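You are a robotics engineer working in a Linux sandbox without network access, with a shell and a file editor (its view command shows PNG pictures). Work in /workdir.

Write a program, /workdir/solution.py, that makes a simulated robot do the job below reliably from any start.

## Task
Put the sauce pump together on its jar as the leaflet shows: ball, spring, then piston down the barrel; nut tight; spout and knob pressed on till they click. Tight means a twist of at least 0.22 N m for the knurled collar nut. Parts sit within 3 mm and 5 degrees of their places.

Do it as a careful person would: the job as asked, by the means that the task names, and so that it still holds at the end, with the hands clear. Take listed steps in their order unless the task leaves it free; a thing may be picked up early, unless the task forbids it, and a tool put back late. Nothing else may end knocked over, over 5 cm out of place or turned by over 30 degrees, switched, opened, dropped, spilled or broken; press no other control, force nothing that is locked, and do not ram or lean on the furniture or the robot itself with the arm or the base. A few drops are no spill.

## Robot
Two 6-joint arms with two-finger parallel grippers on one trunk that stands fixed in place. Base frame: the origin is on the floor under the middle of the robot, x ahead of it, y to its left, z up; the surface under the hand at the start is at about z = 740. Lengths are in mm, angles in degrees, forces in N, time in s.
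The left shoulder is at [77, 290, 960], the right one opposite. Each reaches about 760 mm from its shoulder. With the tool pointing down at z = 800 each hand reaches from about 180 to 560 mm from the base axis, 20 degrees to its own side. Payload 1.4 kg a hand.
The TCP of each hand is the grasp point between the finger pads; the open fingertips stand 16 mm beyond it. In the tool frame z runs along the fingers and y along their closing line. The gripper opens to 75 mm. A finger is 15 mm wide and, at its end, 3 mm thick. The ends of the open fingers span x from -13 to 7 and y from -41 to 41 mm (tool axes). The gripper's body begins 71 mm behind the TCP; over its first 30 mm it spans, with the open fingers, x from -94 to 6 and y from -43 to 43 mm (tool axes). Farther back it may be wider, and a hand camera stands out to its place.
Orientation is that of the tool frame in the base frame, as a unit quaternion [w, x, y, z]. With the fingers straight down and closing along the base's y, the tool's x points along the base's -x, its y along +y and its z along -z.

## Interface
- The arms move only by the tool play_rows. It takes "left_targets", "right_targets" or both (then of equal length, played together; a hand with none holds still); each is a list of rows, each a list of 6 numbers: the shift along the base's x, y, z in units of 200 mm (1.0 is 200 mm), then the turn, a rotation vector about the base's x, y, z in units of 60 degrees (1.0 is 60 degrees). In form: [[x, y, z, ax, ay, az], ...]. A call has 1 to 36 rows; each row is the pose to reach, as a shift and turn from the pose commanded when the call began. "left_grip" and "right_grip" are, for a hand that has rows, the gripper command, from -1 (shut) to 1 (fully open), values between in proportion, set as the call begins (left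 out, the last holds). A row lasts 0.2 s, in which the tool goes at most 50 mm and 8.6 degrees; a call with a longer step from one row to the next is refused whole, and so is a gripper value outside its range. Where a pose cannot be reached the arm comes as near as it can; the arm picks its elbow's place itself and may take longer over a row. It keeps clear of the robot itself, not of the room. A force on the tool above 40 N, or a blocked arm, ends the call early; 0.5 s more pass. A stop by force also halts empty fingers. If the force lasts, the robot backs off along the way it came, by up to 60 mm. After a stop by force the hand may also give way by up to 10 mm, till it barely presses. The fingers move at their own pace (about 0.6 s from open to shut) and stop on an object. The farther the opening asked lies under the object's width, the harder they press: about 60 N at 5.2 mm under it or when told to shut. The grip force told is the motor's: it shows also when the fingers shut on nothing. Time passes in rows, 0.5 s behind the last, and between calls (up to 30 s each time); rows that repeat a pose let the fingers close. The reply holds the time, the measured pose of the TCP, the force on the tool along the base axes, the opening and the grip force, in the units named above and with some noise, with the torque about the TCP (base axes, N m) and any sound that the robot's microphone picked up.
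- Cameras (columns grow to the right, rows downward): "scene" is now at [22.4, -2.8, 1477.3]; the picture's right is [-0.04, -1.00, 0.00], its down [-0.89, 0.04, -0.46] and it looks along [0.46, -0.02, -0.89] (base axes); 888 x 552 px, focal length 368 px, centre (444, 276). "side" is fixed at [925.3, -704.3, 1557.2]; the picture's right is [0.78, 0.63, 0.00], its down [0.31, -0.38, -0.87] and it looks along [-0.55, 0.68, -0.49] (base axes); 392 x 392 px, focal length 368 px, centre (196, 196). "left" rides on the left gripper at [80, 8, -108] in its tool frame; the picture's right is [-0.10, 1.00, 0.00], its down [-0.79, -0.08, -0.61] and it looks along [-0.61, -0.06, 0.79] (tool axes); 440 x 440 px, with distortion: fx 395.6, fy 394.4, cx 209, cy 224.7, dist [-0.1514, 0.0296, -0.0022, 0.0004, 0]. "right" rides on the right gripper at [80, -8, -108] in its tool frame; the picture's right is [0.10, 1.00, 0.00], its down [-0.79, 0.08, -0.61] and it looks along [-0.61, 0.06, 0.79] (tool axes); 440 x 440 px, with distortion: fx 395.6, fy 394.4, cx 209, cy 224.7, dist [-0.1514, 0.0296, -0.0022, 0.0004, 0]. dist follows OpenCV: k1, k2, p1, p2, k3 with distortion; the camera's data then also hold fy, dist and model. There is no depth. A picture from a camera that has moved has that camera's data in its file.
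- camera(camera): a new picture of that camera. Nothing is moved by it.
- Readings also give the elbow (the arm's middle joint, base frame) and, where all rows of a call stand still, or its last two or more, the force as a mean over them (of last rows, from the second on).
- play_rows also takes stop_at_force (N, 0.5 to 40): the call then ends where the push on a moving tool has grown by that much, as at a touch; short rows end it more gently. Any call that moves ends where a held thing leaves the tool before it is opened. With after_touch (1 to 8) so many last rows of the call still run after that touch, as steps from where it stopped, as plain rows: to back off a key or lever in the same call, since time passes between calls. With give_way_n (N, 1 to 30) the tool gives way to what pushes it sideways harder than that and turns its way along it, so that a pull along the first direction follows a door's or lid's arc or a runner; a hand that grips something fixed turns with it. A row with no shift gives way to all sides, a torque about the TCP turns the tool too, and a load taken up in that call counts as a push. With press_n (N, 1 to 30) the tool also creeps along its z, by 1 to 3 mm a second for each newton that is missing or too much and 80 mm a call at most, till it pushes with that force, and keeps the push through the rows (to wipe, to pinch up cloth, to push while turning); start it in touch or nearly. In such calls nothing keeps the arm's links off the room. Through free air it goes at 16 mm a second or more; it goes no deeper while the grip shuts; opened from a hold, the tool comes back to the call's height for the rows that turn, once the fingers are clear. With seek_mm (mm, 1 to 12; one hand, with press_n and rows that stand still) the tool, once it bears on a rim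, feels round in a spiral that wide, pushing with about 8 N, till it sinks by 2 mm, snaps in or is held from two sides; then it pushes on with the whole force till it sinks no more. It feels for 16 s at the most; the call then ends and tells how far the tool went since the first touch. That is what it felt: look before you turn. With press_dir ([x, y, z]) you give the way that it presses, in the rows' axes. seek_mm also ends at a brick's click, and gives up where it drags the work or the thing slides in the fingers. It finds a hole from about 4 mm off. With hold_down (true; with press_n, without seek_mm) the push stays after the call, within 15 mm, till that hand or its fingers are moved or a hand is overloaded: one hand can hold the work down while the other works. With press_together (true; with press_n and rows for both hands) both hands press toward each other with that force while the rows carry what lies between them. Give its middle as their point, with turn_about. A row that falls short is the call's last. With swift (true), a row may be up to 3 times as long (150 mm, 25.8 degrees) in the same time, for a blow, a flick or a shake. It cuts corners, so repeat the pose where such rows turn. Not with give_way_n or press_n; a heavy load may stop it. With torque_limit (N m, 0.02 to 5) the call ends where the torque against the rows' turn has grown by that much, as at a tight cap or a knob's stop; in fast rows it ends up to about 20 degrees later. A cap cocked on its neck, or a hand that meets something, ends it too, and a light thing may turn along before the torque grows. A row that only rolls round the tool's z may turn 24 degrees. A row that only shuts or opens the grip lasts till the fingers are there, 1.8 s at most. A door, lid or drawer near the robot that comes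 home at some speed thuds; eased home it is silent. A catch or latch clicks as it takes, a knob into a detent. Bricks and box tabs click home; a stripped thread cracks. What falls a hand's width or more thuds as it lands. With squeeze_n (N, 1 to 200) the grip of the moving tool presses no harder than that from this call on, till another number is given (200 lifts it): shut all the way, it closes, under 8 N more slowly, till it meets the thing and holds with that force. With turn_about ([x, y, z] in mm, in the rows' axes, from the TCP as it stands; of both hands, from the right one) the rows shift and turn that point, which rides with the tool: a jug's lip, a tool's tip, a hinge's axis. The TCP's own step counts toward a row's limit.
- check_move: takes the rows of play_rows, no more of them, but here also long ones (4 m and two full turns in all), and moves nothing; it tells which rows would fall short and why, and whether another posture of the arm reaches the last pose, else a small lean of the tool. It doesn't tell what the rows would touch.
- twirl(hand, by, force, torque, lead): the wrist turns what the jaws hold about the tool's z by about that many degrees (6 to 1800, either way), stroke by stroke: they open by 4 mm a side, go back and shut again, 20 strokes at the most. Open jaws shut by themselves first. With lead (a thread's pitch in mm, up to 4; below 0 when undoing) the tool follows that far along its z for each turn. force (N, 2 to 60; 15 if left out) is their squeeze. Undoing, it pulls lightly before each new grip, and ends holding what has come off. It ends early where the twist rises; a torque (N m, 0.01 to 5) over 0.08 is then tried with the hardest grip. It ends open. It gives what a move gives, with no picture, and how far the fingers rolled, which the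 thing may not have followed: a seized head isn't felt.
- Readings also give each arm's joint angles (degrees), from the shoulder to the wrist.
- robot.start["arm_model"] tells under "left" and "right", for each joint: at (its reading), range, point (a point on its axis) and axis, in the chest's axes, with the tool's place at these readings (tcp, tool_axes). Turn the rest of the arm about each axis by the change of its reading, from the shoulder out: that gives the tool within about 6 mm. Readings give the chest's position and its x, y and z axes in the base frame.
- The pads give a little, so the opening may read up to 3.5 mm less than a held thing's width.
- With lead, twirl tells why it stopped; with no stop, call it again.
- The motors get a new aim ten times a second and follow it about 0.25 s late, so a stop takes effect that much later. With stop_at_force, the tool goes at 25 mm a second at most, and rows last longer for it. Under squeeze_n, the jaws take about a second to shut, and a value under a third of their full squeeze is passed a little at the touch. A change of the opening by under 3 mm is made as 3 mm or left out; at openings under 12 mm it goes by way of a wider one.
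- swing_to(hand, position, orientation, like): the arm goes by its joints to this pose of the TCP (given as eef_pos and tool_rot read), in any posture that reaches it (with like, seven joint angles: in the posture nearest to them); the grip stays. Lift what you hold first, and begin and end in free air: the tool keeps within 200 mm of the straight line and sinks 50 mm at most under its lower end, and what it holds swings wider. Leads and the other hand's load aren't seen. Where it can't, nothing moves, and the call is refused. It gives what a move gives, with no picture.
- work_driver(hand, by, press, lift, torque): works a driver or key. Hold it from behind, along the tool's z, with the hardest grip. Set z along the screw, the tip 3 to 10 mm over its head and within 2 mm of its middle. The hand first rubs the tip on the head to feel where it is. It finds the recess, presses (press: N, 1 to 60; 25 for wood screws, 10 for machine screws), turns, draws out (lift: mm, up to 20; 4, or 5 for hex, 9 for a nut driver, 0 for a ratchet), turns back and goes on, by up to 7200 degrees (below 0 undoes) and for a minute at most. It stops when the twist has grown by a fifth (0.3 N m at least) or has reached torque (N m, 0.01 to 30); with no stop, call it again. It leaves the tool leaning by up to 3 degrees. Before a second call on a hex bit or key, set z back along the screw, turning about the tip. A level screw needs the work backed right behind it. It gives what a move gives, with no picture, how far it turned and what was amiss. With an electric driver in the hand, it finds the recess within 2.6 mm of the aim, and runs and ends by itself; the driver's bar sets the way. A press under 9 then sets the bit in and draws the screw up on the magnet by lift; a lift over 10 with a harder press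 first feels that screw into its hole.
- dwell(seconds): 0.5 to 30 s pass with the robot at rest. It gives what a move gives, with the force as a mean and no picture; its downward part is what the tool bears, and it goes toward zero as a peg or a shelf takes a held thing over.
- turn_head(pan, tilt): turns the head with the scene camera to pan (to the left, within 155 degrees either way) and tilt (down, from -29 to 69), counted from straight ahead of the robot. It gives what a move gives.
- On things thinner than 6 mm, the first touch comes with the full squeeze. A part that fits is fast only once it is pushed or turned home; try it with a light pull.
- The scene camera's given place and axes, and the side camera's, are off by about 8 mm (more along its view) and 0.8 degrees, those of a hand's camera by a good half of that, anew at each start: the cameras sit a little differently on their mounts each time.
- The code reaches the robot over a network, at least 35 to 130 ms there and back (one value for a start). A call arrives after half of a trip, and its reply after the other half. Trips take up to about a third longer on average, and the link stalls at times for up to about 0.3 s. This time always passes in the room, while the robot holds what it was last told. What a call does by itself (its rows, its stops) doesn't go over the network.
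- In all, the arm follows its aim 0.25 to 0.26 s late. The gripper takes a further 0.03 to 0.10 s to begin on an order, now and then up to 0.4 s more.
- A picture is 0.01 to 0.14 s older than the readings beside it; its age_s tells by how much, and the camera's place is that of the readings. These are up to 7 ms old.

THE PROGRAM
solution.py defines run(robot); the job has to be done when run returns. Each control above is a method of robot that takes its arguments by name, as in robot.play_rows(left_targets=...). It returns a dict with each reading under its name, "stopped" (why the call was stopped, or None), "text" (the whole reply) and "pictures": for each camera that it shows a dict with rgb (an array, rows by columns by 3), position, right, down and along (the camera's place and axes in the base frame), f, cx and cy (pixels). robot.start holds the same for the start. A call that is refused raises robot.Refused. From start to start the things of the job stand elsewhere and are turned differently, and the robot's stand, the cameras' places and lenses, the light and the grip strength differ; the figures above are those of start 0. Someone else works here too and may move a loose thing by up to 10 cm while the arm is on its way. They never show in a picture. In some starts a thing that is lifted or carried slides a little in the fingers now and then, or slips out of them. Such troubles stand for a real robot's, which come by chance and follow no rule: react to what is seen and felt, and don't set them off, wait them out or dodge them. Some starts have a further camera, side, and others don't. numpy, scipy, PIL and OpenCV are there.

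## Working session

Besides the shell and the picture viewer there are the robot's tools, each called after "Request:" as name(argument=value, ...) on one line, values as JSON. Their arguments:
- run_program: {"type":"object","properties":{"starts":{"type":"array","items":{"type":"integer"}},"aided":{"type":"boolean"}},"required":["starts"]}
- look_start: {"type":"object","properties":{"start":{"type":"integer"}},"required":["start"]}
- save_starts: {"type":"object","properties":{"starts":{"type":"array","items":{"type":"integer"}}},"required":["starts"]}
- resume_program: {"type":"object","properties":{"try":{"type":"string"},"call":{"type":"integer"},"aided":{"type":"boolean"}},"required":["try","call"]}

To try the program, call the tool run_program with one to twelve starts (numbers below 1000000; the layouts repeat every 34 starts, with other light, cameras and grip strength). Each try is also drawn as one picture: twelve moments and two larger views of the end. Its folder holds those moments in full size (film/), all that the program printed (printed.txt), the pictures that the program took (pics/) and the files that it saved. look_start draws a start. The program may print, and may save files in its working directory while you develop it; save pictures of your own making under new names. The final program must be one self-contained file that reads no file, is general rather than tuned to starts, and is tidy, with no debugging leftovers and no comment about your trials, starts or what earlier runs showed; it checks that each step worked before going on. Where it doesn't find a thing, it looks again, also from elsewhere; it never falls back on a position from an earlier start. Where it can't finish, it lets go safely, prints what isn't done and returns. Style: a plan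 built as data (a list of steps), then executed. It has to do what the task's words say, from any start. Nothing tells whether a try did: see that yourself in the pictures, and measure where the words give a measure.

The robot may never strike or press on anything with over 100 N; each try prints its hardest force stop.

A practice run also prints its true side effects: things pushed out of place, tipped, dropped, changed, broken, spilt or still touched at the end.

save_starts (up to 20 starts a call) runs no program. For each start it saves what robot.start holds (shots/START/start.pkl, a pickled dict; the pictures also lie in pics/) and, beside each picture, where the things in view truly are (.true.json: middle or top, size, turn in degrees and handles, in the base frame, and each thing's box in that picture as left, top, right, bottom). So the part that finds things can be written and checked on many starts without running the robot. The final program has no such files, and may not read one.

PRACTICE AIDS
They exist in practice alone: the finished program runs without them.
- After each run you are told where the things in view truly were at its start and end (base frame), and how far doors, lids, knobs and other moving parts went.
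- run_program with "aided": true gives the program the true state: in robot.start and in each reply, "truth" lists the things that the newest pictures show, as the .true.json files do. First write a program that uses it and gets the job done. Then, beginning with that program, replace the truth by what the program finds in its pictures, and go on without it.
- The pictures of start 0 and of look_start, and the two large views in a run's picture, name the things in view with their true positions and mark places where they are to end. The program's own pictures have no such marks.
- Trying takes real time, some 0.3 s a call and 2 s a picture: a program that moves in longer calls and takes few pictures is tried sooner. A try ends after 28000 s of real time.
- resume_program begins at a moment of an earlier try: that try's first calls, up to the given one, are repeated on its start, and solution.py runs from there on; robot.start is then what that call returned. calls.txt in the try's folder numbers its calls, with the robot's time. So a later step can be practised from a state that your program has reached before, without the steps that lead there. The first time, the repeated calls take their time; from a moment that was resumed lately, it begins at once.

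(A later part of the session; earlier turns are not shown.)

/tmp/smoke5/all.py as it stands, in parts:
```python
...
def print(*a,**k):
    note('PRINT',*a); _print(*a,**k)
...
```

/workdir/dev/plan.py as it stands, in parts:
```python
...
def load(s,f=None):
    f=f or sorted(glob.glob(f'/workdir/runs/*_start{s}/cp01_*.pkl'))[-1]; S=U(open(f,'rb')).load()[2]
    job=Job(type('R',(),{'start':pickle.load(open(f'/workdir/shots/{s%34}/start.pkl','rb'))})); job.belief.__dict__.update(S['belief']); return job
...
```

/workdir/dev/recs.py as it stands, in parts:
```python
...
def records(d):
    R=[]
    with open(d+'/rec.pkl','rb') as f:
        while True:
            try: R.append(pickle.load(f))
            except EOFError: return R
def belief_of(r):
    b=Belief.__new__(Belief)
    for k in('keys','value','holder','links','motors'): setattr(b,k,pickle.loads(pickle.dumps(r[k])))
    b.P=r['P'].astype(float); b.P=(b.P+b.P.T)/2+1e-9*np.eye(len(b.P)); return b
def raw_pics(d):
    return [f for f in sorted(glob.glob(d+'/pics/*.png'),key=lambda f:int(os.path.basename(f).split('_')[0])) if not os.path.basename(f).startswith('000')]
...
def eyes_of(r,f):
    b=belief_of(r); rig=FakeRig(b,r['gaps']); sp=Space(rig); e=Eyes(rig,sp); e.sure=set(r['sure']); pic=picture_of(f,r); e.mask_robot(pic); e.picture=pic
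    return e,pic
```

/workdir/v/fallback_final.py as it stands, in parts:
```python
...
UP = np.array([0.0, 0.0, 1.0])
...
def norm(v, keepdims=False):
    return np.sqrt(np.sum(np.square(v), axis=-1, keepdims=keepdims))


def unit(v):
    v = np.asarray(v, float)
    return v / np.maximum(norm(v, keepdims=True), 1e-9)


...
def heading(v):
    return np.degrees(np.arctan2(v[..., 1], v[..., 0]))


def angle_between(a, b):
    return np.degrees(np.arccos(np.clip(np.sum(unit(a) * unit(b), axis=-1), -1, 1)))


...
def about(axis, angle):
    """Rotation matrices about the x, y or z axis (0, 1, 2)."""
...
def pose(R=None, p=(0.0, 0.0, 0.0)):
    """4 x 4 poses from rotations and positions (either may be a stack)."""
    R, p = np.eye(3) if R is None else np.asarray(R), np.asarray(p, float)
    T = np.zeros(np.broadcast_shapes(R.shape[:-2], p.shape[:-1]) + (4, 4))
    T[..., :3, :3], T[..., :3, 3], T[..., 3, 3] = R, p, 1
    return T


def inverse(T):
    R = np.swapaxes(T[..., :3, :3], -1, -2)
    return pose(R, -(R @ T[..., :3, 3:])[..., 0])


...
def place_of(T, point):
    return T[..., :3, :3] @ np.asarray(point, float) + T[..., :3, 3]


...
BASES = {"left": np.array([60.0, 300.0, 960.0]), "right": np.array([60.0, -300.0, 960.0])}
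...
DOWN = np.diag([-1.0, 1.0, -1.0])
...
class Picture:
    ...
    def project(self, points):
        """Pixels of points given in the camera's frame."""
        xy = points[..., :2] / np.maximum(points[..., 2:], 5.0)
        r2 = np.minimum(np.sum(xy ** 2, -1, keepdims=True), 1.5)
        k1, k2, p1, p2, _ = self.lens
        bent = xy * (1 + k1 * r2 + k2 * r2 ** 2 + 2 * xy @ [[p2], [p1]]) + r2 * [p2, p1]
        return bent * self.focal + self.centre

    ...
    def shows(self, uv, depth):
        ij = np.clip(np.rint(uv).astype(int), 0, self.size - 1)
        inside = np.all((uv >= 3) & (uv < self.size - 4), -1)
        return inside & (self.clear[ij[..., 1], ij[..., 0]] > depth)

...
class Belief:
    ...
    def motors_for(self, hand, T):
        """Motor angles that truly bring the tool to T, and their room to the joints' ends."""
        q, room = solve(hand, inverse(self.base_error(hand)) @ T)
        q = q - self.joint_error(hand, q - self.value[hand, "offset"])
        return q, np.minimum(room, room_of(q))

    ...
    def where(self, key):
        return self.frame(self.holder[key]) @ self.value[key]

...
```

View /workdir/v/m.png

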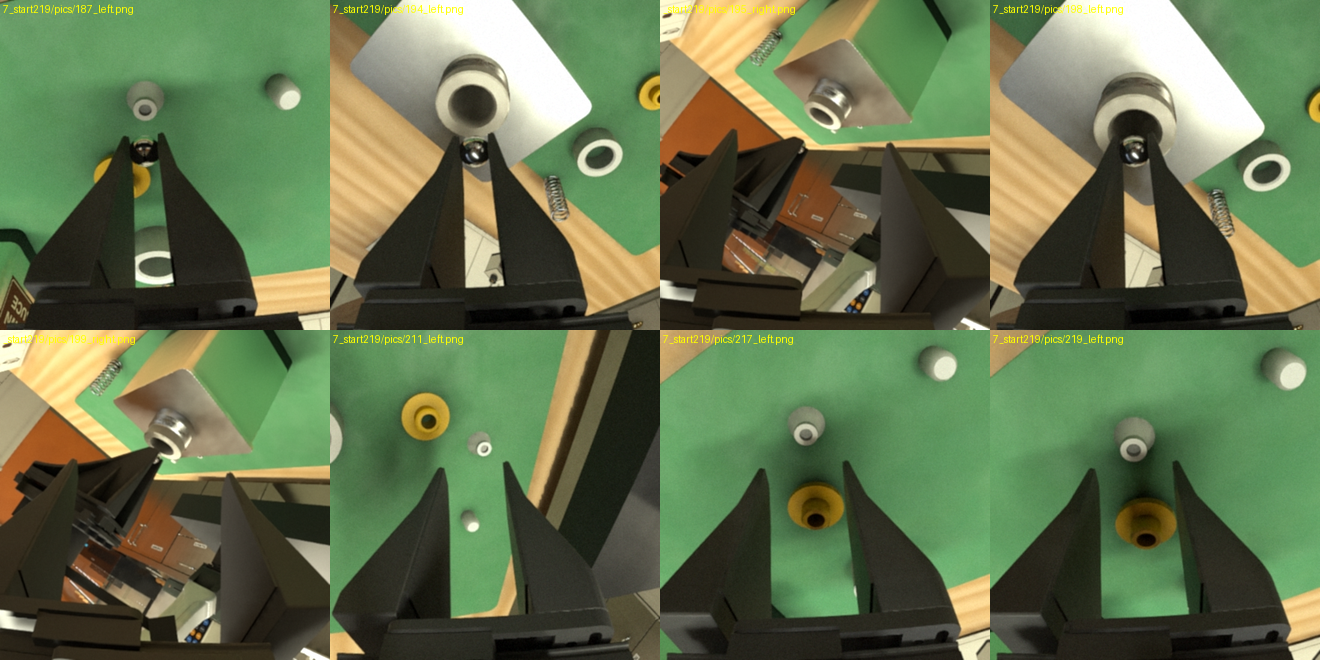

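```bash
cd /workdir && cat src/c_parts.py src/h_find.py
```

```text
# ---------------------------------------------------------------- the things

SHAPES = {
    "board": Shape(cylinder("green", 15, -10, 0, core=(135, 405), crease=(0, 1)), turns=1),
    "ring": Shape(Solid("white", [(17, 0, -1), (27, 0, 0), (27, 28), (18.5, 28, 0), (17, 26)])),
    "peg": Shape(Solid("white", [(0, 0), (8, 0, 0), (7.8, 18, 0), (6, 22), (0, 22)])),
    "tee": Shape(Solid("white", [(0, 0), (12, 0, 0), (7, 12.7, 0.3), (7, 18.5, -1), (0, 14.5)])),
    "stand": Shape(
        Solid("steel", [(0, 0), (16, 0, 0), (13, 10, -1), (5, 10, -1), (5, 22, -1), (0, 22)]),
        cylinder("steel", 1, 0, 25.5, at=pose(p=[60, 0, 0]), core=(3, 11), crease=(0, 1)), turns=1),
    "leaflet": Shape(
        cylinder("white", 1, -2, 0, core=(150, 209), crease=(0, 1),
                 at=pose(about(1, -61.0), [73, 0, 132])), turns=1),
    "jar": Shape(
        Solid("steel", [(0, 16), (8, 16, -1), (8, 120), (4.2, 120, -1), (4.2, 16.5, -1), (0, 16.5)],
              core=(57, 42)),
        Solid("black", [(0, 16.5), (5.8, 16.5, -1), (5.8, 120, -1), (5.7, 120), (5.7, 18, -1), (0, 18)],
              core=(55.4, 40.4)),
        cylinder("black", 8, 0, 16, core=(56.8, 41.8)), turns=2),
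    "lid": Shape(
        cylinder("steel", 8.5, 8, 12, core=(58.4, 43.4), crease=(0, 1)),
        Solid("steel", [(0.1, 0, -1), (5, 0, -1), (5, 8, -1), (0.1, 8, -1)], core=(55, 40)),
        Solid("steel", [(17, 12, -1), (22, 12, 0.3), (21, 32), (17.3, 32)]), turns=2),
    "barrel": Shape(
        Solid("white", [(4, 0, -1), (13, 0, 0), (16, 5, 0), (16, 100, 0), (21, 100, 0.5),
                        (21, 109.4, 0.7), (13.6, 110, 0.7), (13, 8, -1), (4, 4, -1)])),
    "ball": Shape(MirrorBall(7.5)),
    "spring": Shape(cylinder("wire", 11.5, 0.5, 63.7, crease=(0, 0))),
    "piston": Shape(
        Solid("blue", [(0, 0), (10.7, 0, 0), (11.8, 1.5, 0), (11.8, 14), (0, 14)]),
        Solid("steel", [(0, 14), (6, 14, 0.5), (6, 84, 0), (4.5, 87, 0.5), (0, 87)])),
    "bush": Shape(
        Solid("yellow", [(6.3, 0), (12.3, 0, 0), (12.3, 6.5, 0), (20.4, 6.5, 0.3), (20.5, 11.2),
                         (10.4, 11.3, 0.5), (10.5, 22.8, 0.3), (9, 24.3, 0.3), (6.3, 24.3)])),
    "nut": Shape(
        Solid("black", [(23, 0), (27.7, 0, 0), (27.9, 31), (11.1, 31), (11.1, 27, -1), (23, 27, -1)])),
    "spout": Shape(
        Solid("white", [(6, 0, -1), (12.85, 0, 0.3), (12.85, 26.3), (5.2, 27.3, 0.5), (4.15, 35.9, 0.7), (0, 35.9),
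                        (0, 14), (6, 14, -1)]),
        *tube("white", 5.1, [(11, 0, 19), (77.3, 0, 18.8), (83.9, 0, 16.8), (87.9, 0, 10.5), (91.9, 0, -2.55)]),
        turns=1),
    "knob": Shape(
        Solid("brown", [(5, 0), (17.7, 0, 0), (17.9, 14.2, 0.3), (15, 19.6, 0.5), (0, 19.6), (0, 10),
                        (5, 10, -1)])),
}

# What is fixed on the board, in the board's frame.
FIXTURES = {
    "ring": pose(p=[70, 150, 0]),
    "peg": pose(p=[-80, 245, 0]),
    "tee": pose(p=[-80, 160, 0]),
    "stand": pose(about(2, -160.0), [90, -310, 0]),
}
# Parts that are kept on a fixture, and their pose on it.
KEPT = {"ball": ("tee", pose(p=[0, 0, 14.5])), "spout": ("stand", pose(p=[0, 0, 12.6]))}
# Off its stand, the spout rests on its nozzle and so is tilted.
STANDING = {"spout": -2.1}
# The tilt at which long parts lie on a level top.
LYING = {"barrel": 87.0, "spring": 90.0, "piston": 94.5}
# The height and radius of the two rims on which they then rest.
LYING_ON = {"barrel": [(5, 16), (100, 21)], "spring": [(2, 11.5), (62, 11.5)], "piston": [(14, 11.8), (84, 6)]}


# ---------------------------------------------------------------- searching

@dataclass(frozen=True)
class Looks:
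    """What tells a thing in a picture: a colour, where on it that is, and how it may have tipped."""
    colour: str
    mark: tuple
    size: float
    least_colour: float = 0.4
    tilts: tuple = ()
    rare_tilts: tuple = ()


LOOKS = {
    "leaflet": Looks("white", (73, 0, 132), 240),
    "jar": Looks("black", (0, 0, 115), 100, 0.3),
    "lid": Looks("white", (0, 0, 12), 90, 0.4, (), (20, 165)),
    "nut": Looks("black", (0, 0, 20), 45, 0.4, (18,), (90, 180)),
    "bush": Looks("yellow", (0, 0, 12), 32, 0.4, (32,), (132, 180)),
    "knob": Looks("brown", (0, 0, 13), 28, 0.3, (27,), (90, 180)),
    "piston": Looks("blue", (0, 0, 8), 18, 0.2, (LYING["piston"],), (50, 72)),
    "barrel": Looks("white", (0, 0, 95), 40, 0.2, (LYING["barrel"],), (60, 180)),
    "spout": Looks("white", (0, 0, 17), 22, 0.4, (), (90,)),
    "spring": Looks("wire", (0, 0, 32), 24, 0.6, (LYING["spring"],)),
    "ball": Looks("mirror", (0, 0, 7.5), 13),
}
SQUAT = ("lid", "nut", "bush", "knob")  # these can stay leaning on the board's edge


def attitudes(name, tilts):
    """Orientations to try for a thing at these tilts."""
    turns = SHAPES[name].turns
    for tilt in tilts:
        period = 360 / turns if turns else 0 if tilt % 180 == 0 else 180 if name == "spring" else 360
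        for yaw in np.arange(0, period, 12 if SHAPES[name].size > 30 else 24) if period else [0.0]:
            for sense in (1, -1) if turns and tilt == 90 else (1,):
                yield about(2, yaw) @ about(0, sense * float(tilt))


class Finder:
    """Finds things that are not where they were believed to be, or not yet known."""

    def __init__(self, eyes):
        self.eyes, self.belief, self.space = eyes, eyes.belief, eyes.space

    def on_level(self, picture, uv, z):
        """Where the rays through pixels meet a level plane."""
        camera = self.belief.where(picture.camera)
        rays = picture.ray(np.asarray(uv, float)) @ camera[:3, :3].T
        return camera[:3, 3] + rays * ((z - camera[2, 3]) / np.minimum(rays[..., 2:], -0.05))

    def off_board(self, points):
        """How far points lie outside the board's outline; below 0 inside."""
        p = np.abs(carry(inverse(self.belief.where("board")), points)[..., :2])
        solid = SHAPES["board"].solids[0]
        return norm(np.maximum(p - solid.core, 0)) + np.minimum((p - solid.core).max(-1), 0) - solid.corners[1, 0]

    def find_board(self, picture):
        green = cv2.morphologyEx(np.uint8(picture.colours["green"] > 0.5), cv2.MORPH_OPEN, disk(3))
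        _, labels, stats, _ = cv2.connectedComponentsWithStats(cv2.dilate(green, disk(15)))
        if len(stats) < 2:
            return False
        v, u = np.nonzero(green * (labels == 1 + stats[1:, cv2.CC_STAT_AREA].argmax()))
        points = self.on_level(picture, np.c_[u, v], BOARD_Z)[:, :2].astype(np.float32)
        centre, sides, angle = cv2.minAreaRect(points)
        yaw = angle + 90 * (sides[0] > sides[1])
        best = (0, None)
        for turn in (0, 180):
            self.belief.put("board", pose(about(2, yaw + turn), [*centre, BOARD_Z]), spread_of(15, 0.1, 0.02, 2))
            for name, X in FIXTURES.items():
                self.belief.put(name, X, spread_of(0.2, 0.1, 0.05, 0.2), "board")
            whiteness = sum(View(picture, SHAPES[name], self.belief.relative(name, picture.camera)[0])
                            .scores(list(itertools.product(range(-6, 7, 2), repeat=2)))[1].max()
                            for name in ("ring", "peg", "tee"))
            best = max(best, (whiteness, self.belief.value["board"]), key=lambda option: option[0])
        self.belief.value["board"] = best[1]
        if self.eyes.sees(self.eyes.track(picture, ["board", "ring", "tee", "peg"]), "board"):
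            return True
        for name in ("board", *FIXTURES):
            self.belief.forget(name)
        return False

    def unexplained(self, picture, name):
        """The pixels that no other known thing covers."""
        into_camera, free = inverse(self.belief.where(picture.camera)), np.ones(picture.clear.shape, np.uint8)
        for other in self.space.things():
            if other not in (name, "board"):
                for rim in SHAPES[other].rims:
                    points = carry(into_camera @ self.belief.where(other), rim)
                    if points[:, 2].min() > 20:
                        hull = cv2.convexHull(np.rint(picture.project(points)).astype(np.int32))
                        cv2.polylines(cv2.fillConvexPoly(free, hull, 0), [hull], True, 0, 3)
        return free

    def seeds(self, picture, name, free, near):
        """Pixels at which the thing's colour gathers and nothing known explains it."""
        looks, into_camera = LOOKS[name], inverse(self.belief.where(picture.camera))
        step = 2
        uv = np.stack(np.meshgrid(*[np.arange(0, n, step) for n in picture.size]), -1)
        ground = self.on_level(picture, uv, BOARD_Z + looks.mark[2] / 2)
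        depths = carry(into_camera, ground)[..., 2]
        wanted = (self.off_board(ground) < (480 if name == "leaflet" else 200)) & (ground[..., 0] > 130)
        wanted &= picture.clear[::step, ::step] > depths
        if near is not None:
            wanted &= norm(ground[..., :2] - near[0][:2]) < near[1]
        if not wanted.any():
            return []
        depth = np.percentile(depths[wanted], 30)
        own = picture.wire(depth)[0] if looks.colour == "wire" else picture.colours[looks.colour]
        width = looks.size * picture.focal[0] / depth / step
        strength = (own * free)[::step, ::step].astype(np.float32)
        peaks = cv2.GaussianBlur(strength, (0, 0), 0.35 * width) - 0.9 * cv2.GaussianBlur(strength, (0, 0), width)
        ground_near = cv2.GaussianBlur(picture.ground[::step, ::step], (0, 0), width)
        peaks *= wanted * ramp(ground_near, 0.0, 0.5)
        found, least = [], max(0.015, 0.2 * peaks.max())
        while len(found) < 4 and peaks.max() > least:
            v, u = np.unravel_index(peaks.argmax(), peaks.shape)
            found.append(np.array([u, v]) * step)
            cv2.circle(peaks, (int(u), int(v)), int(0.8 * width + 1), 0, -1)
        return found

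    def resting(self, picture, name, R, uv):
        """The pose in which the thing, so turned, rests with its mark at the pixel."""
        mark, low = R @ LOOKS[name].mark, R @ SHAPES[name].lowest(R)
        for floor in (BOARD_Z, TABLE_Z):
            T = pose(R, self.on_level(picture, uv, floor + mark[2] - low[2]) - mark)
            under = T[:3, 3] + (R @ SHAPES[name].middle if tilt_of(T) % 180 < 1 else low)
            if self.off_board(under[None])[0] < 0:
                break
        return T

    def candidates(self, picture, name, seeds, tilts):
        """Poses (base frame) that explain the picture near the seeds, the likeliest first."""
        shape, into_camera, found = SHAPES[name], inverse(self.belief.where(picture.camera)), []
        for uv, R in itertools.product(seeds, attitudes(name, tilts)):
            view = View(picture, shape, into_camera @ self.resting(picture, name, R, uv))
            if len(view.rows) < 10:
                continue
            reach = max(0.45 * LOOKS[name].size, 0.3 * shape.size) * picture.focal[0] / view.depth
            steps = np.unique(np.rint(np.linspace(-reach, reach, 17)))
            shifts = np.array(list(itertools.product(steps, steps)))
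            edge, colour = view.scores(shifts)
            score = edge + 0.5 * colour
            found.append((score.max(), self.resting(picture, name, R, uv + shifts[score.argmax()])))
        return [T for _, T in sorted(found, key=lambda item: -item[0])]

    def doubtful(self, name, T):
        """Whether a thing at this pose may be leaning by more than one distant look tells."""
        if tilt_of(T) % 180 > 1:
            return True
        return name in SQUAT and -7 < self.off_board(T[None, :3, 3])[0] < SHAPES[name].solids[0].reach + 5

    def freedom(self, name, T):
        """How far from a first guess the thing may be."""
        slack = 3 + SHAPES[name].size / 25
        if not self.doubtful(name, T):
            spread = spread_of(slack, 0.1, 0.05, 6)
        elif name in LYING and abs(tilt_of(T) - LYING[name]) < 12:
            spread = spread_of(slack, 2.5, 3.5, 10)
        else:
            spread = spread_of(slack, 2.5, 10, 10)
        if not SHAPES[name].turns:
            keep = np.eye(6) - np.pad(0.95 * np.outer(T[:3, 2], T[:3, 2]), (3, 0))
            spread = keep @ spread @ keep.T
        lever = moved_to(place_of(T, SHAPES[name].middle), T[:3, 3])
        return lever @ spread @ lever.T

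    @staticmethod
    def stands_out(picture, shape, T, free):
        """What share of the unexplained pixels round a thing's outline show bare board or table."""
        inside = np.zeros(free.shape, np.uint8)
        for rim in shape.rims:
            cv2.fillConvexPoly(inside, cv2.convexHull(np.rint(picture.project(carry(T, rim))).astype(np.int32)), 1)
        around = (cv2.dilate(inside, disk(11)) > cv2.dilate(inside, disk(5))) & (free > 0) & (picture.clear > 9e3)
        return (picture.ground[around].sum() + 3) / (around.sum() + 5)

    def best_fit(self, picture, name, poses, free):
        """(worth, fit, pose tried) for the best of the first few poses."""
        best, others, shape = (0, None, None), self.eyes.hiders(name, picture.camera), SHAPES[name]
        into_camera = inverse(self.belief.where(picture.camera))
        axes = in_axes(into_camera[:3, :3])
        for T in poses[:5]:
            H = self.belief.jacobian(picture.camera, T[:3, 3])
            spread = axes @ (self.freedom(name, T) + H @ self.belief.P @ H.T) @ axes.T
            spread += fit_noise(shape, into_camera @ T)
            fit = fit_shape(picture, shape, into_camera @ T, spread, others)
            if fit and fit.share > 0.3 and fit.colour > LOOKS[name].least_colour:
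                apart = 1.0 if name == "leaflet" else self.stands_out(picture, shape, fit.T, free)
                worth = (fit.matched + 0.25 * (fit.colour - 1) + 0.2 * min(fit.share - 0.7, 0)
                         + 0.6 * min(apart - 0.8, 0) - 0.002 * fit.surprise)
                best = max(best, (worth, fit, T), key=lambda option: option[0])
        return best

    def find(self, picture, name, near=None):
        """Searches a picture for a thing, if given near a (point, distance); tells whether it is there."""
        free = self.unexplained(picture, name)
        seeds = self.seeds(picture, name, free, near)
        worth, fit, T = 0.0, None, None
        for tilts, handicap in (((0,), 0.0), (LOOKS[name].tilts, 0.02), (LOOKS[name].rare_tilts, 0.08)):
            if tilts and worth < 0.9 - 1.5 * handicap:
                best = self.best_fit(picture, name, self.candidates(picture, name, seeds, tilts), free)
                if best[0] - handicap > worth:
                    worth, fit, T = best[0] - handicap, *best[1:]
        note("find", name, len(seeds), fit and "%.2f: %.2f/%.2f/%.2f" % (worth, fit.matched, fit.colour, fit.share))
        if worth < 0.5:
            return False
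        R = (self.belief.where(picture.camera) @ fit.T)[:3, :3]
        if not self.doubtful(name, T):
            R = turn_onto(R[:, 2], T[:3, 2]) @ R
        T = self.resting(picture, name, R, picture.project(place_of(fit.T, LOOKS[name].mark)))
        self.belief.put(name, T, self.freedom(name, T) + spread_of(8, 0, 0, 0))
        self.eyes.track(picture, [name])
        return True
```

```bash
cd /workdir && cat src/d_vision.py
```

```text
# ---------------------------------------------------------------- pictures

BOARD_RGB = np.array([100.0, 150.0, 100.0])
SPRING_PITCH = 6.5


def sample(image, uv):
    uv = np.ascontiguousarray(uv, np.float32)
    return cv2.remap(image, uv, None, cv2.INTER_LINEAR, borderMode=cv2.BORDER_REPLICATE)


def disk(diameter):
    size = int(diameter) // 2 * 2 + 1
    return cv2.getStructuringElement(cv2.MORPH_ELLIPSE, (size, size))


def stroke(step):
    """A kernel that is a line as long as the step."""
    end = np.ceil(np.abs(step) / 2 - 0.3).astype(int) * np.sign(step).astype(int)
    size = np.abs(end).max()
    return cv2.line(np.zeros((2 * size + 1,) * 2, np.uint8), (size - end).tolist(), (size + end).tolist(), 1)


class Edges:
    """Colour gradients of an image, scaled by its brightness and less its grain."""

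    def __init__(self, image):
        image = cv2.GaussianBlur(image, (0, 0), 0.7)
        self.gx = cv2.Sobel(image, cv2.CV_32F, 1, 0, scale=0.125)
        self.gy = cv2.Sobel(image, cv2.CV_32F, 0, 1, scale=0.125)
        self.level = cv2.GaussianBlur(image.mean(-1), (0, 0), 2.5) + 25
        self.grain = 1.3 * np.median(np.sqrt(self.gx ** 2 + self.gy ** 2).mean(-1))
        self.maps = None

    def _across(self, gx, gy, nx, ny):
        return norm(gx * nx + gy * ny) - 0.6 * norm(gy * nx - gx * ny)

    def _strength(self, across, level):
        contrast = np.maximum(across - self.grain, 0) / level
        return contrast / (contrast + 0.035)

    def profiles(self, uv, normals, offsets):
        """Gradient and edge strength (0 to 1) along the normals through the points."""
        line = uv[:, None] + offsets[:, None] * normals[:, None]
        aside = normals[:, None, ::-1] * [1.5, -1.5]
        gx, gy = [sum(sample(g, line + k * aside) for k in (-1, 0, 1)) / 3 for g in (self.gx, self.gy)]
        across = self._across(gx, gy, normals[:, None, :1], normals[:, None, 1:])
        return across, self._strength(across, sample(self.level, uv[:, None]))

    def oriented(self):
        """Edge strength for eight directions of the normal."""
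        if self.maps is None:
            maps = [self._across(self.gx, self.gy, np.float32(np.cos(a)), np.float32(np.sin(a)))
                    for a in np.arange(8) * np.pi / 8]
            self.maps = np.stack([cv2.GaussianBlur(self._strength(m, self.level), (0, 0), 0.8)
                                  for m in maps])
        return self.maps


class Picture:
    """One camera picture with the maps that models are matched against."""

    def __init__(self, camera, data, gain):
        self.camera = camera
        self.rgb = np.asarray(data["rgb"], np.float32)
        self.size = np.array(self.rgb.shape[1::-1])
        self.focal = np.array([data["f"], data.get("fy", data["f"])], float)
        self.centre = np.array([data["cx"], data["cy"]], float) - 0.5
        self.lens = np.array(data.get("dist", np.zeros(5)), float)
        self.clear = np.full(self.rgb.shape[:2], 1e4, np.float32)  # depth at which the robot is
        self.edges = Edges(self.rgb)
        self.gain = self._white_balance() if gain is None else gain
        self.colours = self._colours()
        self.ground = np.maximum(self.colours["green"], self.colours["wood"])
        self.wires = {}

    def _white_balance(self):
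        """Channel gains that give the green board its usual colour."""
        r, g, b = np.moveaxis(self.rgb, -1, 0)
        green = self.rgb[(g > 1.25 * r) & (g > 1.15 * b) & (g > 45)]
        if len(green) < 3000:
            return None
        green = green[green[:, 1] >= np.median(green[:, 1])]
        return (BOARD_RGB / np.median(green, 0)).astype(np.float32)

    def _colours(self):
        rgb = cv2.GaussianBlur(self.rgb, (0, 0), 0.8) * (1 if self.gain is None else self.gain)
        r, g, b = np.moveaxis(np.log(rgb + 6), -1, 0)
        red, sallow, warm, light = r - g, g - b, r - b, rgb.max(-1)
        green = ramp(-red, 0.14, 0.28) * ramp(sallow, 0.1, 0.25) * ramp(warm, -0.4, -0.25)
        yellow = ramp(sallow - 0.6 * red, 0.42, 0.58) * ramp(red, -0.15, -0.03) * ramp(red, 0.45, 0.33)
        brown = np.maximum(ramp(red - 0.45 * sallow, 0.08, 0.2), ramp(warm, 0.7, 0.9) * ramp(red, 0.2, 0.3))
        brown *= ramp(light, 200, 160)
        wood = (ramp(warm, 0.2, 0.32) * ramp(red, -0.12, -0.04) * ramp(sallow, 0.17, 0.26)
                * (1 - yellow) * (1 - brown) * ramp(light, 60, 100))
        grey = ramp(np.abs(red), 0.28, 0.16) * ramp(np.abs(sallow - 0.15), 0.38, 0.25)
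        colours = {
            "green": green,
            "wood": wood,
            "yellow": yellow * ramp(light, 45, 90),
            "blue": ramp(-warm, 0.18, 0.4),
            "brown": brown,
            "black": ramp(light, 115, 80) * (1 - green * ramp(light, 25, 45)) * (1 - brown),
            "white": grey * (1 - wood) * ramp(light, 50, 90),
        }
        colours["steel"] = (1 - np.maximum(green, wood)) * ramp(light, 25, 50)
        colours["mirror"] = 1 - green
        return colours

    def wire(self, depth):
        """Where fine dense texture fills the picture, as a spring's coils do at this depth."""
        pitch = int(round(SPRING_PITCH * self.focal[0] / depth))
        if pitch not in self.wires:
            e = self.edges
            contrast = np.sqrt(np.sum(e.gx ** 2 + e.gy ** 2, -1)) - 2 * e.grain
            dense = ramp(contrast / e.level, 0.02, 0.09).astype(np.float32) * (self.clear > depth)
            dense = cv2.morphologyEx(dense, cv2.MORPH_CLOSE, disk(1.3 * pitch + 1))
            dense = cv2.morphologyEx(dense, cv2.MORPH_OPEN, disk(1.6 * pitch + 2))
            dense = cv2.erode(dense, disk(3))
            self.wires[pitch] = dense, Edges(np.dstack([100 + 100 * dense] * 3))
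        return self.wires[pitch]

    def coils(self, step):
        """Where stripes follow each other by this step in pixels, as a spring's coils do from close by."""
        key = int(round(norm(step))), int(round(heading(step) / 4)) % 45
        if key not in self.wires:
            e, (x, y) = self.edges, unit(step).astype(np.float32)
            across = norm(e.gx * x + e.gy * y) - 0.3 * norm(e.gy * x - e.gx * y) - e.grain
            stripes = np.sqrt(np.maximum(across, 0) / e.level).astype(np.float32)
            stripes = cv2.morphologyEx(stripes, cv2.MORPH_CLOSE, stroke(step))
            stripes = cv2.morphologyEx(stripes, cv2.MORPH_OPEN, stroke(3 * step))
            stripes = cv2.morphologyEx(stripes, cv2.MORPH_OPEN, stroke(0.8 * step[::-1] * [1, -1]))
            dense = ramp(stripes, 0.1, 0.55).astype(np.float32)
            self.wires[key] = dense, Edges(np.dstack([150 + 100 * dense] * 3))
        return self.wires[key]

    def project(self, points):
        """Pixels of points given in the camera's frame."""
        xy = points[..., :2] / np.maximum(points[..., 2:], 5.0)
        r2 = np.minimum(np.sum(xy ** 2, -1, keepdims=True), 1.5)
        k1, k2, p1, p2, _ = self.lens
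        bent = xy * (1 + k1 * r2 + k2 * r2 ** 2 + 2 * xy @ [[p2], [p1]]) + r2 * [p2, p1]
        return bent * self.focal + self.centre

    def ray(self, uv, rounds=5):
        """Directions, in the camera's frame, through pixels."""
        rays = np.concatenate([(uv - self.centre) / self.focal, np.ones_like(uv[..., :1])], -1)
        for _ in range(rounds):
            rays[..., :2] += (uv - self.project(rays * 100)) / self.focal
        return rays

    def shows(self, uv, depth):
        ij = np.clip(np.rint(uv).astype(int), 0, self.size - 1)
        inside = np.all((uv >= 3) & (uv < self.size - 4), -1)
        return inside & (self.clear[ij[..., 1], ij[..., 0]] > depth)

    def block(self, corners, grow):
        """Marks what lies behind a convex piece of the robot (corners in the camera's frame)."""
        if corners[:, 2].min() < 10:
            return
        uv = self.project((corners[:, None] + corners).reshape(-1, 3) / 2)
        hull = cv2.convexHull(np.rint(np.clip(uv, -3e3, 3e3)).astype(np.int32))
        mask = cv2.fillConvexPoly(np.zeros(self.clear.shape, np.uint8), hull, 1)
        v, u = np.nonzero(cv2.polylines(mask, [hull], True, 1, 2 * grow + 1))
        planes = ConvexHull(corners).equations
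        planes = planes[planes[:, 3] > 0]
        slope = self.ray(np.c_[u, v].astype(float), 2) @ planes[:, :3].T
        depth = np.max(planes[:, 3] / np.maximum(-slope, 1e-3), -1, initial=0)
        self.clear[v, u] = np.minimum(self.clear[v, u], np.minimum(depth, corners[:, 2].max()) - 1)


def coil_step(picture, T):
    """The step in pixels from one coil of the spring at T to the next."""
    middle = SHAPES["spring"].middle
    return np.diff(picture.project(carry(T, [middle, middle + SPRING_PITCH * UP])), axis=0)[0]


class View:
    """A shape as a picture should show it, at the pose T in the camera's frame."""

    def __init__(self, picture, shape, T, others=(), by_coils=False):
        self.picture, self.shape, self.T = picture, shape, T
        self.depth = max(place_of(T, shape.middle)[2], 40.0)
        eye = inverse(T)[:3, 3]
        spacing = min(max(4 * self.depth / picture.focal[0], shape.size / 28), shape.spacing)
        rows = np.vstack([solid.outline(eye, spacing) for solid in shape.solids])
        facing = np.sum(shape.normals * unit(eye - shape.points), -1) > 0.25
        facing = np.flatnonzero(facing)[::max(1, facing.sum() // 120)]
        points = np.vstack([rows[:, :3], shape.points[facing]])
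        own = ~shape.hides(points, eye)
        seen = own & (carry(T, points)[:, 2] > 20)
        for other, other_T in others:
            relative = inverse(other_T) @ T
            some = np.flatnonzero(seen)
            seen[some] = ~other.hides(carry(relative, points[some]), place_of(relative, eye), -0.6)
        self.whole = rows[own[:len(rows)], 9].sum() + 1e-6
        self.rows, self.skin = rows[seen[:len(rows)]], facing[seen[len(rows):]]
        self.wiry, self.edges = shape.solids[0].colour == "wire", picture.edges
        if self.wiry:
            self.wire, self.edges = picture.coils(coil_step(picture, T)) if by_coils else picture.wire(self.depth)

    def colour(self, name):
        return self.wire if name == "wire" else self.picture.colours[name]

    def lines(self, T):
        """Camera-frame points, pixels and outward pixel normals of the edges at pose T."""
        points = carry(T, self.rows[:, :3])
        uv = self.picture.project(points)
        along, outward = [self.picture.project(points + 0.2 * self.rows[:, k:k + 3] @ T[:3, :3].T) - uv
                          for k in (3, 6)]
        normals = unit(along[:, ::-1] * [1, -1])
        return points, uv, normals * np.where(np.sum(normals * outward, -1) < 0, -1, 1)[:, None]

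    def share(self):
        """How much of the outline is in sight."""
        points, uv, _ = self.lines(self.T)
        return self.rows[self.picture.shows(uv, points[:, 2]), 9].sum() / self.whole

    def scores(self, shifts, T=None):
        """How well edges and colours agree (0 to 1 each) for pixel shifts of the model."""
        T, picture = self.T if T is None else T, self.picture
        shifts = np.asarray(shifts, int)

        def mean_of(maps, layers, points, weights):
            ij = np.rint(picture.project(points)).astype(int)[None] + shifts[:, None]
            shown = picture.shows(ij, points[:, 2]) * weights
            ij = np.clip(ij, 0, picture.size - 1)
            total = (maps[layers, ij[..., 1], ij[..., 0]] * shown).sum(1)
            missing = 0.25 * (weights.sum() - shown.sum(1)) + 1
            return (total + 0.1 * missing) / (shown.sum(1) + missing)

        points, uv, normals = self.lines(T)
        step = 1 if len(shifts) == 1 else max(1, len(uv) // 110)
        layers = np.rint(heading(normals) / 22.5).astype(int) % 8
        edge = mean_of(self.edges.oriented(), layers[::step], points[::step], self.rows[::step, 9])
        if len(self.skin) == 0:
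            return edge, 0 * edge
        names, layers = np.unique(self.shape.colours[self.skin], return_inverse=True)
        inner = carry(T, self.shape.points[self.skin])
        weights = np.array([COLOUR_WEIGHT.get(name, 1.0) for name in names])[layers]
        colour = mean_of(np.stack([self.colour(n) for n in names]), layers, inner, weights)
        return edge, colour

    def jacobian(self, T):
        """Pixels along the edges' normals for each unit of a nudge to T."""
        points, uv, normals = self.lines(T)
        scaled = normals * self.picture.focal / points[:, 2:]
        pull = np.c_[scaled, -np.sum(scaled * points[:, :2], -1) / points[:, 2]]
        return np.c_[pull, np.cross(points - T[:3, 3], pull) * RAD], uv, normals


COLOUR_WEIGHT = {"steel": 0.35}


@dataclass
class Fit:
    T: np.ndarray            # the pose found, in the camera's frame
    information: np.ndarray  # what the edges tell about a nudge to it
    matched: float           # share of the edges in sight that were found
    colour: float
    surprise: float          # squared Mahalanobis distance from the expected pose
    share: float
    accepted: bool = False

    @property
    def merit(self):
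        return self.matched + 0.6 * self.colour - 0.006 * self.surprise


def refine(view, T, expected, spread, widths):
    """Moves the model from T onto the nearest edges, held by the prior (expected, spread)."""
    stiffness = np.zeros((7, 7))
    stiffness[:6, :6] = np.linalg.inv(spread)
    stiffness[6, 6] = 1 / (0.8 if view.wiry else 0.3) ** 2
    swell, offsets = 0.0, np.arange(-9, 9.1, 0.5)
    for width in widths:
        J, uv, normals = view.jacobian(T)
        J = np.c_[J, view.rows[:, 10]]
        across, strength = view.edges.profiles(uv, normals, offsets)
        left, middle, right = across[:, :-2], across[:, 1:-1], across[:, 2:]
        peak = (middle > left) & (middle >= right)
        places = offsets[1:-1] + 0.25 * (right - left) / np.maximum(2 * middle - left - right, 1e-6) * peak
        quality = peak * strength[:, 1:-1] ** 2
        base = view.rows[:, 9] * view.picture.shows(uv, carry(T, view.rows[:, :3])[:, 2])
        scale = min(1.0, 45 / max(base.sum(), 1)) / (1.0 if view.wiry else 0.55) ** 2
        off = np.r_[difference(T, expected), swell]
        step = np.zeros(7)
        for _ in range(4):
            misses = places - (J @ step + swell * J[:, 6])[:, None]
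            odds = quality * np.exp(-0.5 * (misses / width) ** 2)
            found = odds.sum(1) / (odds.sum(1) + 0.04)
            miss = (odds * misses).sum(1) / (odds.sum(1) + 1e-9)
            weighted = J.T * base * found * scale
            step += np.linalg.solve(weighted @ J + stiffness, weighted @ miss - stiffness @ (off + step))
        T, swell = nudged(T, step[:6]), swell + step[6]
    full = weighted @ J
    information = full[:6, :6] - np.outer(full[:6, 6], full[6, :6]) / (full[6, 6] + stiffness[6, 6])
    off = difference(T, expected)
    return Fit(T, information, float(base @ found / (base.sum() + 2)),
               float(view.scores([[0, 0]], T)[1][0]), float(off @ stiffness[:6, :6] @ off),
               float(base.sum() / view.whole))


def fit_shape(picture, shape, expected, spread, others=()):
    """Finds a shape near its expected pose (camera frame); None if too little is in sight."""
    ways, middle = [False], place_of(expected, shape.middle)
    if shape is SHAPES["spring"] and 38 < angle_between(middle, expected[:3, 2]) < 142:
        if middle[2] < 200:
            ways = [True]
        elif norm(coil_step(picture, expected)) > 4.5:
            ways = [False, True]
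    fits = [fit_outline(picture, shape, expected, spread, others, by_coils) for by_coils in ways]
    return max(filter(None, fits), key=lambda fit: fit.merit, default=None)


def fit_outline(picture, shape, expected, spread, others, by_coils):
    view = View(picture, shape, expected, others, by_coils)
    if len(view.rows) < 10:
        return None
    uv = view.lines(expected)[1]
    anchor = view.rows[np.all((uv > -30) & (uv < picture.size + 30), -1), :3]
    if len(anchor) < 10:
        return None
    # The prior splits into what shifts the whole outline and what changes its form.
    centre = place_of(expected, anchor.mean(0))
    to_pixels = np.c_[np.eye(2), -centre[:2] / centre[2]] * picture.focal[0] / centre[2]
    S = to_pixels @ np.c_[np.eye(3), -skew(centre - expected[:3, 3]) * RAD]
    shift_spread = S @ spread @ S.T
    lift = spread @ S.T @ np.linalg.inv(shift_spread)
    rest = spread - lift @ S @ spread
    J = view.jacobian(expected)[0]
    blur = np.sqrt(np.mean(np.sum(J @ rest * J, -1)))
    sigma = np.minimum(np.sqrt(np.diag(shift_spread)), 35)
    stride = 1 if sigma.max() < 4 else 2
    shifts = np.array(list(itertools.product(
        *[stride * np.arange(-n, n + 1) for n in (3.3 * sigma / stride + 2).astype(int)])))
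    unlikely = np.sum(shifts @ np.linalg.inv(shift_spread + np.eye(2)) * shifts, -1)
    shifts, unlikely = shifts[unlikely < 14], unlikely[unlikely < 14]
    values, vectors = np.linalg.eigh(rest)
    draws = np.random.RandomState(0).randn(int(np.clip(3 * (blur - 1), 0, 14)), 6)
    draws = draws * np.sqrt(np.maximum(values, 0)) @ vectors.T
    starts = []
    for draw in np.vstack([np.zeros(6), draws]):
        edge, colour = view.scores(shifts, nudged(expected, draw))
        score = edge + 0.5 * colour - 0.004 * unlikely
        for _ in range(1 if len(draws) else 2):
            best = score.argmax()
            starts.append((score[best], nudged(expected, draw + lift @ shifts[best])))
            score = np.where(norm(shifts - shifts[best]) < 4, -1, score)
    starts.sort(key=lambda start: -start[0])
    starts = [T for score, T in starts[:5] if score > starts[0][0] - 0.12]
    widths = (3.5, 2.5, 1.6, 1.0) if blur > 1.2 else (1.6, 1.0)
    best = max((refine(view, T, expected, spread, widths) for T in starts), key=lambda fit: fit.merit)
    view = View(picture, shape, best.T, others, by_coils)
    if len(view.rows) < 10:
        return None
    return refine(view, best.T, expected, spread, (1.2, 0.9, 0.8))
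```

```bash
cd /workdir && cat dev/recs.py; cat dev/lib.py | head -30; grep -n "class MirrorBall" -A22 src/b_shapes.py; grep -n "LIMITS\|RANGE" src/*.py | head; cat > /tmp/c.py <<'EOF'
exec(open('/workdir/dev/plan.py').read().split("if __name__")[0])
np.set_printoptions(precision=1,suppress=True,linewidth=200)
for f in sorted(glob.glob('runs/03[026]_start*/cp03_*')):
    s=int(f.split('start')[1].split('/')[0]); job=load(s,f); b=job.belief
    point=place_of(b.where('barrel'),11*UP); out=[]
    for hand in BASES:
        mount=b.value[hand]
        turns=np.array(list(itertools.product(heading(point-BASES[hand])+np.arange(-90,91,15),(-30,-20,0,15,30,45,60),(0,-40,40,-80,80,-115,115),np.linspace(260,340,5))))
        R=about(2,turns[:,0])@about(1,-turns[:,1])@about(2,turns[:,2])@DOWN
        o=[]
        for ry in (-0.16,-0.35):
            ray=mount[:3,:3]@unit([0.0,ry,1.0])
            T=pose(R,point-(R@(mount[:3,3]+turns[:,3:]*ray)[...,None])[...,0])
            m,room=b.motors_for(hand,T); a=np.where(room>3,angle_between(R@ray,-UP),99); i=a.argmin()
            o.append('%.0f(%d,%d,%d,%d)'%(a[i],turns[i,0]-heading(point-BASES[hand]),*turns[i,1:]))
        out.append(hand[0]+' '+' '.join(o))
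    print(s,point,out)
EOF
python3 /tmp/c.py
```

```text
# helpers for rec.pkl
import os,json,re
def records(d):
    R=[]
    with open(d+'/rec.pkl','rb') as f:
        while True:
            try: R.append(pickle.load(f))
            except EOFError: return R
def belief_of(r):
    b=Belief.__new__(Belief)
    for k in('keys','value','holder','links','motors'): setattr(b,k,pickle.loads(pickle.dumps(r[k])))
    b.P=r['P'].astype(float); b.P=(b.P+b.P.T)/2+1e-9*np.eye(len(b.P)); return b
def raw_pics(d):
    return [f for f in sorted(glob.glob(d+'/pics/*.png'),key=lambda f:int(os.path.basename(f).split('_')[0])) if not os.path.basename(f).startswith('000')]
def picture_of(f,r):
    D=json.load(open(f[:-4]+'.json')); D['rgb']=cv2.imread(f)[...,::-1]
    return Picture(r['camera'],D,r['gain'])
class FakeRig:
    def __init__(s,b,gaps): s.belief=b; s.gaps=gaps
    def gap(s,h): return s.gaps[h]
def eyes_of(r,f):
    b=belief_of(r); rig=FakeRig(b,r['gaps']); sp=Space(rig); e=Eyes(rig,sp); e.sure=set(r['sure']); pic=picture_of(f,r); e.mask_robot(pic); e.picture=pic
    return e,pic
import glob,pickle,sys,time
sys.path.insert(0,'/workdir')
_src=''.join(open(f).read() for f in sorted(glob.glob('/workdir/src/*.py')))
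open('/tmp/all_src.py','w').write(_src)
exec(compile(_src,'/tmp/all_src.py','exec'))
from tr import truth
from montage import mont
np.set_printoptions(precision=2,suppress=True,linewidth=170)
def tpose(n,t):
    """pose of an upright thing from truth"""
    c=np.array(t['centre'],float); y=t['yaw']
    if n=='spout':
        R=about(2,y-90.); return pose(R,[*(c-R@[42,0,0])[:2],762.6])
    if n=='board': return pose(about(2,y+90.),[c[0],c[1],750])
    if n=='leaflet':
        R=about(2,y+90.); return pose(R,[*(c-R@[95,0,0])[:2],740])
    return pose(about(2,y-90. if n in('jar','lid') else 0.),[c[0],c[1],t['foot_top_z'][0]])
def overlay(pic,items,scale=3,crop=None,gamma=.75):
    im=cv2.resize((255*(pic.rgb/255)**gamma).astype(np.uint8),None,fx=scale,fy=scale,interpolation=cv2.INTER_CUBIC)
    b=cv2.resize((pic.clear<9e3).astype(np.uint8),None,fx=scale,fy=scale,interpolation=cv2.INTER_NEAREST); im[(b>0)&(cv2.erode(b,np.ones((3,3)))==0)]=(0,255,255)
    for view,col in items:
        if len(view.rows)==0: continue
        P_,uv,_=view.lines(view.T)
        for u in uv[pic.shows(uv,P_[:,2])]: cv2.circle(im,tuple(np.rint((u+.5)*scale-.5).astype(int).tolist()),1,col,-1)
    if crop is not None:
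        (u,v),r=crop; im=cv2.getRectSubPix(im,(int(2*r*scale),)*2,((u+.5)*scale,(v+.5)*scale))
    return im if pic.camera=='scene' else np.ascontiguousarray(im[::-1,::-1])
147:class MirrorBall(Solid):
148-    """Its clearest edge is the line at which it stops mirroring the board."""
149-
150-    def __init__(self, radius):
151-        turns = np.linspace(0, np.pi, 17)
152-        super().__init__("mirror", [(round(radius * np.sin(t), 3), -radius * np.cos(t), 0) for t in turns],
153-                         at=pose(p=[0, 0, radius]))
154-        self.size = radius
155-
156-    def outline(self, eye, spacing):
157-        rim = super().outline(eye, spacing)
158-        rim[:, 9] *= 0.4
159-        to_eye = unit(eye - self.middle)
160-        horizon = unit(self.ring(1.0, -0.12, 0.17)[0])
161-        normals = unit(horizon + to_eye)
162-        along = unit(np.roll(normals, -1, 0) - np.roll(normals, 1, 0))
163-        weight = ramp(normals @ to_eye, 0.35, 0.55)
164-        line = np.c_[self.middle + self.size * normals, along, normals - UP, weight, 0 * weight]
165-        return np.vstack([rim, line[weight > 0]])
166-
167-
168-def tube(colour, radius, path):
169-    """Round pieces along a path; only their flanks and the last rim count as edges."""
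136 [466.8 -18.2 805.6] ['l 24(15,15,-115,260) 16(0,15,-115,260)', 'r 25(-75,15,115,260) 17(-60,15,115,260)']
141 [389.7 -40.5 805.3] ['l 24(15,15,-115,260) 17(0,15,-115,260)', 'r 4(-90,-30,0,260) 3(-90,-20,0,260)']
142 [438.6  -7.9 805.7] ['l 24(15,15,-115,260) 16(30,15,-115,260)', 'r 25(-75,15,115,260) 17(-60,15,115,260)']
144 [426.6 119.6 805. ] ['l 3(-90,-30,0,260) 2(-90,-20,0,260)', 'r 24(-30,15,115,260) 17(-30,15,115,260)']
150 [459.3 -46.  805.7] ['l 24(0,15,-115,260) 17(0,15,-115,260)', 'r 24(-75,15,115,260) 16(-60,15,115,260)']
168 [479.4  46.6 805.6] ['l 25(15,15,-115,260) 17(0,15,-115,260)', 'r 25(-45,15,115,260) 17(-30,15,115,260)']
175 [385.2 -36.2 805.7] ['l 24(15,15,-115,260) 17(0,15,-115,260)', 'r 3(-90,-30,0,260) 2(-90,-20,0,260)']
176 [436.   -8.9 806. ] ['l 25(15,15,-115,260) 17(15,15,-115,260)', 'r 24(-75,15,115,260) 17(-60,15,115,260)']
179 [385.   74.4 805.4] ['l 3(-90,-30,0,260) 2(-90,-20,0,260)', 'r 25(-60,15,115,260) 17(-45,15,115,260)']
192 [474.2  40.3 805.4] ['l 25(15,15,-115,260) 17(0,15,-115,260)', 'r 25(-45,15,115,260) 17(-30,15,115,260)']
171 [494.4 117.5 805.5] ['l 25(0,15,-115,260) 17(0,15,-115,260)', 'r 28(-45,30,115,260) 26(-30,30,115,260)']
173 [433.7  61.  805.4] ['l 20(90,-20,-40,260) 16(0,15,-115,260)', 'r 25(-60,15,115,260) 17(-45,15,115,260)']
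174 [466.9 180.  805.8] ['l 3(-90,-30,0,260) 2(-90,-20,0,260)', 'r 28(-30,30,115,260) 26(-30,30,115,260)']
180 [440.7  48.6 805.6] ['l 9(90,-20,0,260) 16(0,15,-115,260)', 'r 24(-45,15,115,260) 16(-45,15,115,260)']
190 [344.5  57.8 805.5] ['l 3(-89,-30,0,260) 2(-89,-20,0,260)', 'r 24(-75,15,115,260) 16(-60,15,115,260)']
193 [339.6  47.8 805.1] ['l 3(-90,-30,0,260) 2(-90,-20,0,260)', 'r 25(-75,15,115,260) 15(90,-20,40,260)']
197 [426.8  33.8 804.2] ['l 8(90,-20,0,260) 11(90,-20,40,260)', 'r 24(-75,15,115,260) 17(-60,15,115,260)']
209 [389.6 -39.5 805.5] ['l 25(15,15,-115,260) 17(0,15,-115,260)', 'r 3(-90,-30,0,260) 2(-90,-20,0,260)']
```

```bash
cd /workdir && for d in runs/030_* runs/032_* runs/036_*; do echo -n "$d "; sed -n '/STEP 3/,/STEP 4/p' $d/log.txt | grep -E "entry|down |thud|wiggle" | grep -v STEP | sed 's/\[[0-9]*\] //' | cut -c1-48 | tr '\n' '|'; echo; done; grep -l "STEP 3" runs/02*/log.txt | while read f; do echo -n "$f "; sed -n '/STEP 3/,/STEP 4/p' $f | grep -c thud; done | tr '\n' ' '
```

```text
runs/030_start136 entry [ -0.3  -0.8 105.    0.    0.3  11.8] [-1.|REPLY play_rows None heard: thud|
runs/030_start141 entry [ -0.3  -0.3 104.5   0.1   0.6  23.7] [-0.|REPLY play_rows None heard: thud|
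runs/030_start142 entry [  0.    0.6 106.8  -0.   -0.   36.1] [-0.|down [  0.1   0.5 104.9  -0.   -0.   36.1] [ 1.2|REPLY play_rows None heard: thud|
runs/030_start144 entry [ -0.4  -0.5 103.    0.8   0.2  96. ] [-0.|REPLY play_rows None heard: thud|
runs/030_start145 
runs/030_start150 entry [ -0.8   0.1 108.4  -0.2  -0.2  11.7] [ 0.|down [ -0.8   0.2 107.3  -0.2  -0.2  11.7] [2.7 |REPLY play_rows None heard: thud|
runs/030_start158 
runs/030_start168 entry [ -0.4   0.9 104.6   0.4  -0.2  -0.2] [-9.|REPLY play_rows None heard: thud|
runs/032_start175 entry [ -0.6   0.2 106.8   0.1  -0.2  60.2] [-1.|REPLY play_rows None heard: thud|
runs/032_start176 entry [ -0.    0.  104.2   0.    0.3 -12. ] [-0.|REPLY play_rows None heard: thud|
runs/032_start179 entry [ -0.2  -0.1 103.5   0.3  -0.   96.1] [-0.|REPLY play_rows None heard: thud|
runs/032_start192 entry [ -0.8  -0.6 106.3  -0.    0.  168. ] [-1.|REPLY play_rows None heard: thud|
runs/036_start171 entry [ -0.1  -0.2 105.6   0.2  -0.   11.9] [-8.|REPLY play_rows None heard: thud|
runs/036_start173 entry [ -0.1  -0.5 104.6   0.3   0.3  12. ] [-7.|REPLY play_rows None heard: thud|
runs/036_start174 entry [ -0.9   0.5 103.9   0.3  -0.   48.1] [-0.|REPLY play_rows None heard: thud|
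runs/036_start180 entry [ -0.2  -0.2 103.8   0.6  -0.   12.3] [0.3|REPLY play_rows None heard: thud|
runs/036_start190 entry [ -0.7   0.1 104.6   0.2   0.1 -47.9] [-1.|REPLY play_rows None heard: thud|
runs/036_start193 entry [ -0.8   0.4 103.7   0.6  -0.1  12.3] [ 0.|REPLY play_rows None heard: thud|
runs/036_start197 entry [ -1.    0.2 101.2   0.5  -0.1  12. ] [-2.|REPLY play_rows None heard: thud|
runs/036_start209 entry [  0.4  -0.7 106.8   0.3  -0.1  60. ] [-4.|REPLY play_rows None heard: thud|
runs/021_start2/log.txt 1 runs/022_start12/log.txt 0 runs/022_start2/log.txt 1 runs/022_start4/log.txt 1 runs/022_start7/log.txt 1 runs/025_start11/log.txt 1 runs/025_start2/log.txt 1 runs/025_start33/log.txt 1 runs/025_start7/log.txt 1 runs/026_start115/log.txt 1 runs/026_start118/log.txt 1 runs/026_start120/log.txt 1 runs/026_start124/log.txt 1 runs/026_start128/log.txt 1 runs/026_start132/log.txt 1 runs/026_start134/log.txt 1 
```

```bash
cd /workdir && cat > /tmp/d.py <<'EOF'
exec(open('/workdir/dev/plan.py').read().split("if __name__")[0]); exec(open('/workdir/dev/recs.py').read())
tiles={0:[],1:[]}; items=[]
for d in sorted(glob.glob('runs/03[026]_start*')+glob.glob('runs/026_start*')):
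    try: R=records(d)
    except Exception as e: continue
    F=raw_pics(d)
    if len(F)!=len(R) or R[0]['n']!=1: continue
    got={0:[],1:[]}; gone=False
    for r,f in zip(R,F):
        if 'tee' not in r['value']: continue
        on=r['holder'].get('ball')=='tee'
        if r['holder'].get('ball') in('left','right'): gone=True; continue
        if not on and not gone: continue
        if r['camera']=='scene': continue
        b=belief_of(r); X=inverse(b.where(r['camera']))@b.where('tee'); c=place_of(X,[0,0,22.])
        if c[2]<50 or norm(c)>420 or np.abs(c[:2]/c[2]).max()>0.48: continue
        e,pic=eyes_of(r,f); uv=pic.project(c)
        if not pic.shows(uv[None],c[2:])[0]: continue
        got[int(on)].append((r,f,uv,c[2]))
    for k in (0,1):
        items+=[(k,r,f) for r,f,_,_ in got[k]]
        for r,f,uv,z in got[k][:1]+got[k][-1:]:
            im=cv2.imread(f); s=int(2*16*395/z); t=cv2.resize(cv2.getRectSubPix(im,(s,s),tuple(map(float,uv))),(80,80),interpolation=cv2.INTER_CUBIC)[::-1,::-1]
            tiles[k].append(t)
pickle.dump(items,open('/tmp/ballpics.pkl','wb'))
rows=[]
for k in (1,0):
    T=tiles[k]+[np.zeros((80,80,3),np.uint8)]*(-len(tiles[k])%15)
    rows+=[np.hstack(T[i:i+15]) for i in range(0,len(T),15)]
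cv2.imwrite('v/m.png',np.vstack(rows)); print(len(tiles[1]),len(tiles[0]),len(items),sum(k for k,_,_ in items))
EOF
python3 /tmp/d.py
```

```text
56 22 191 141
```

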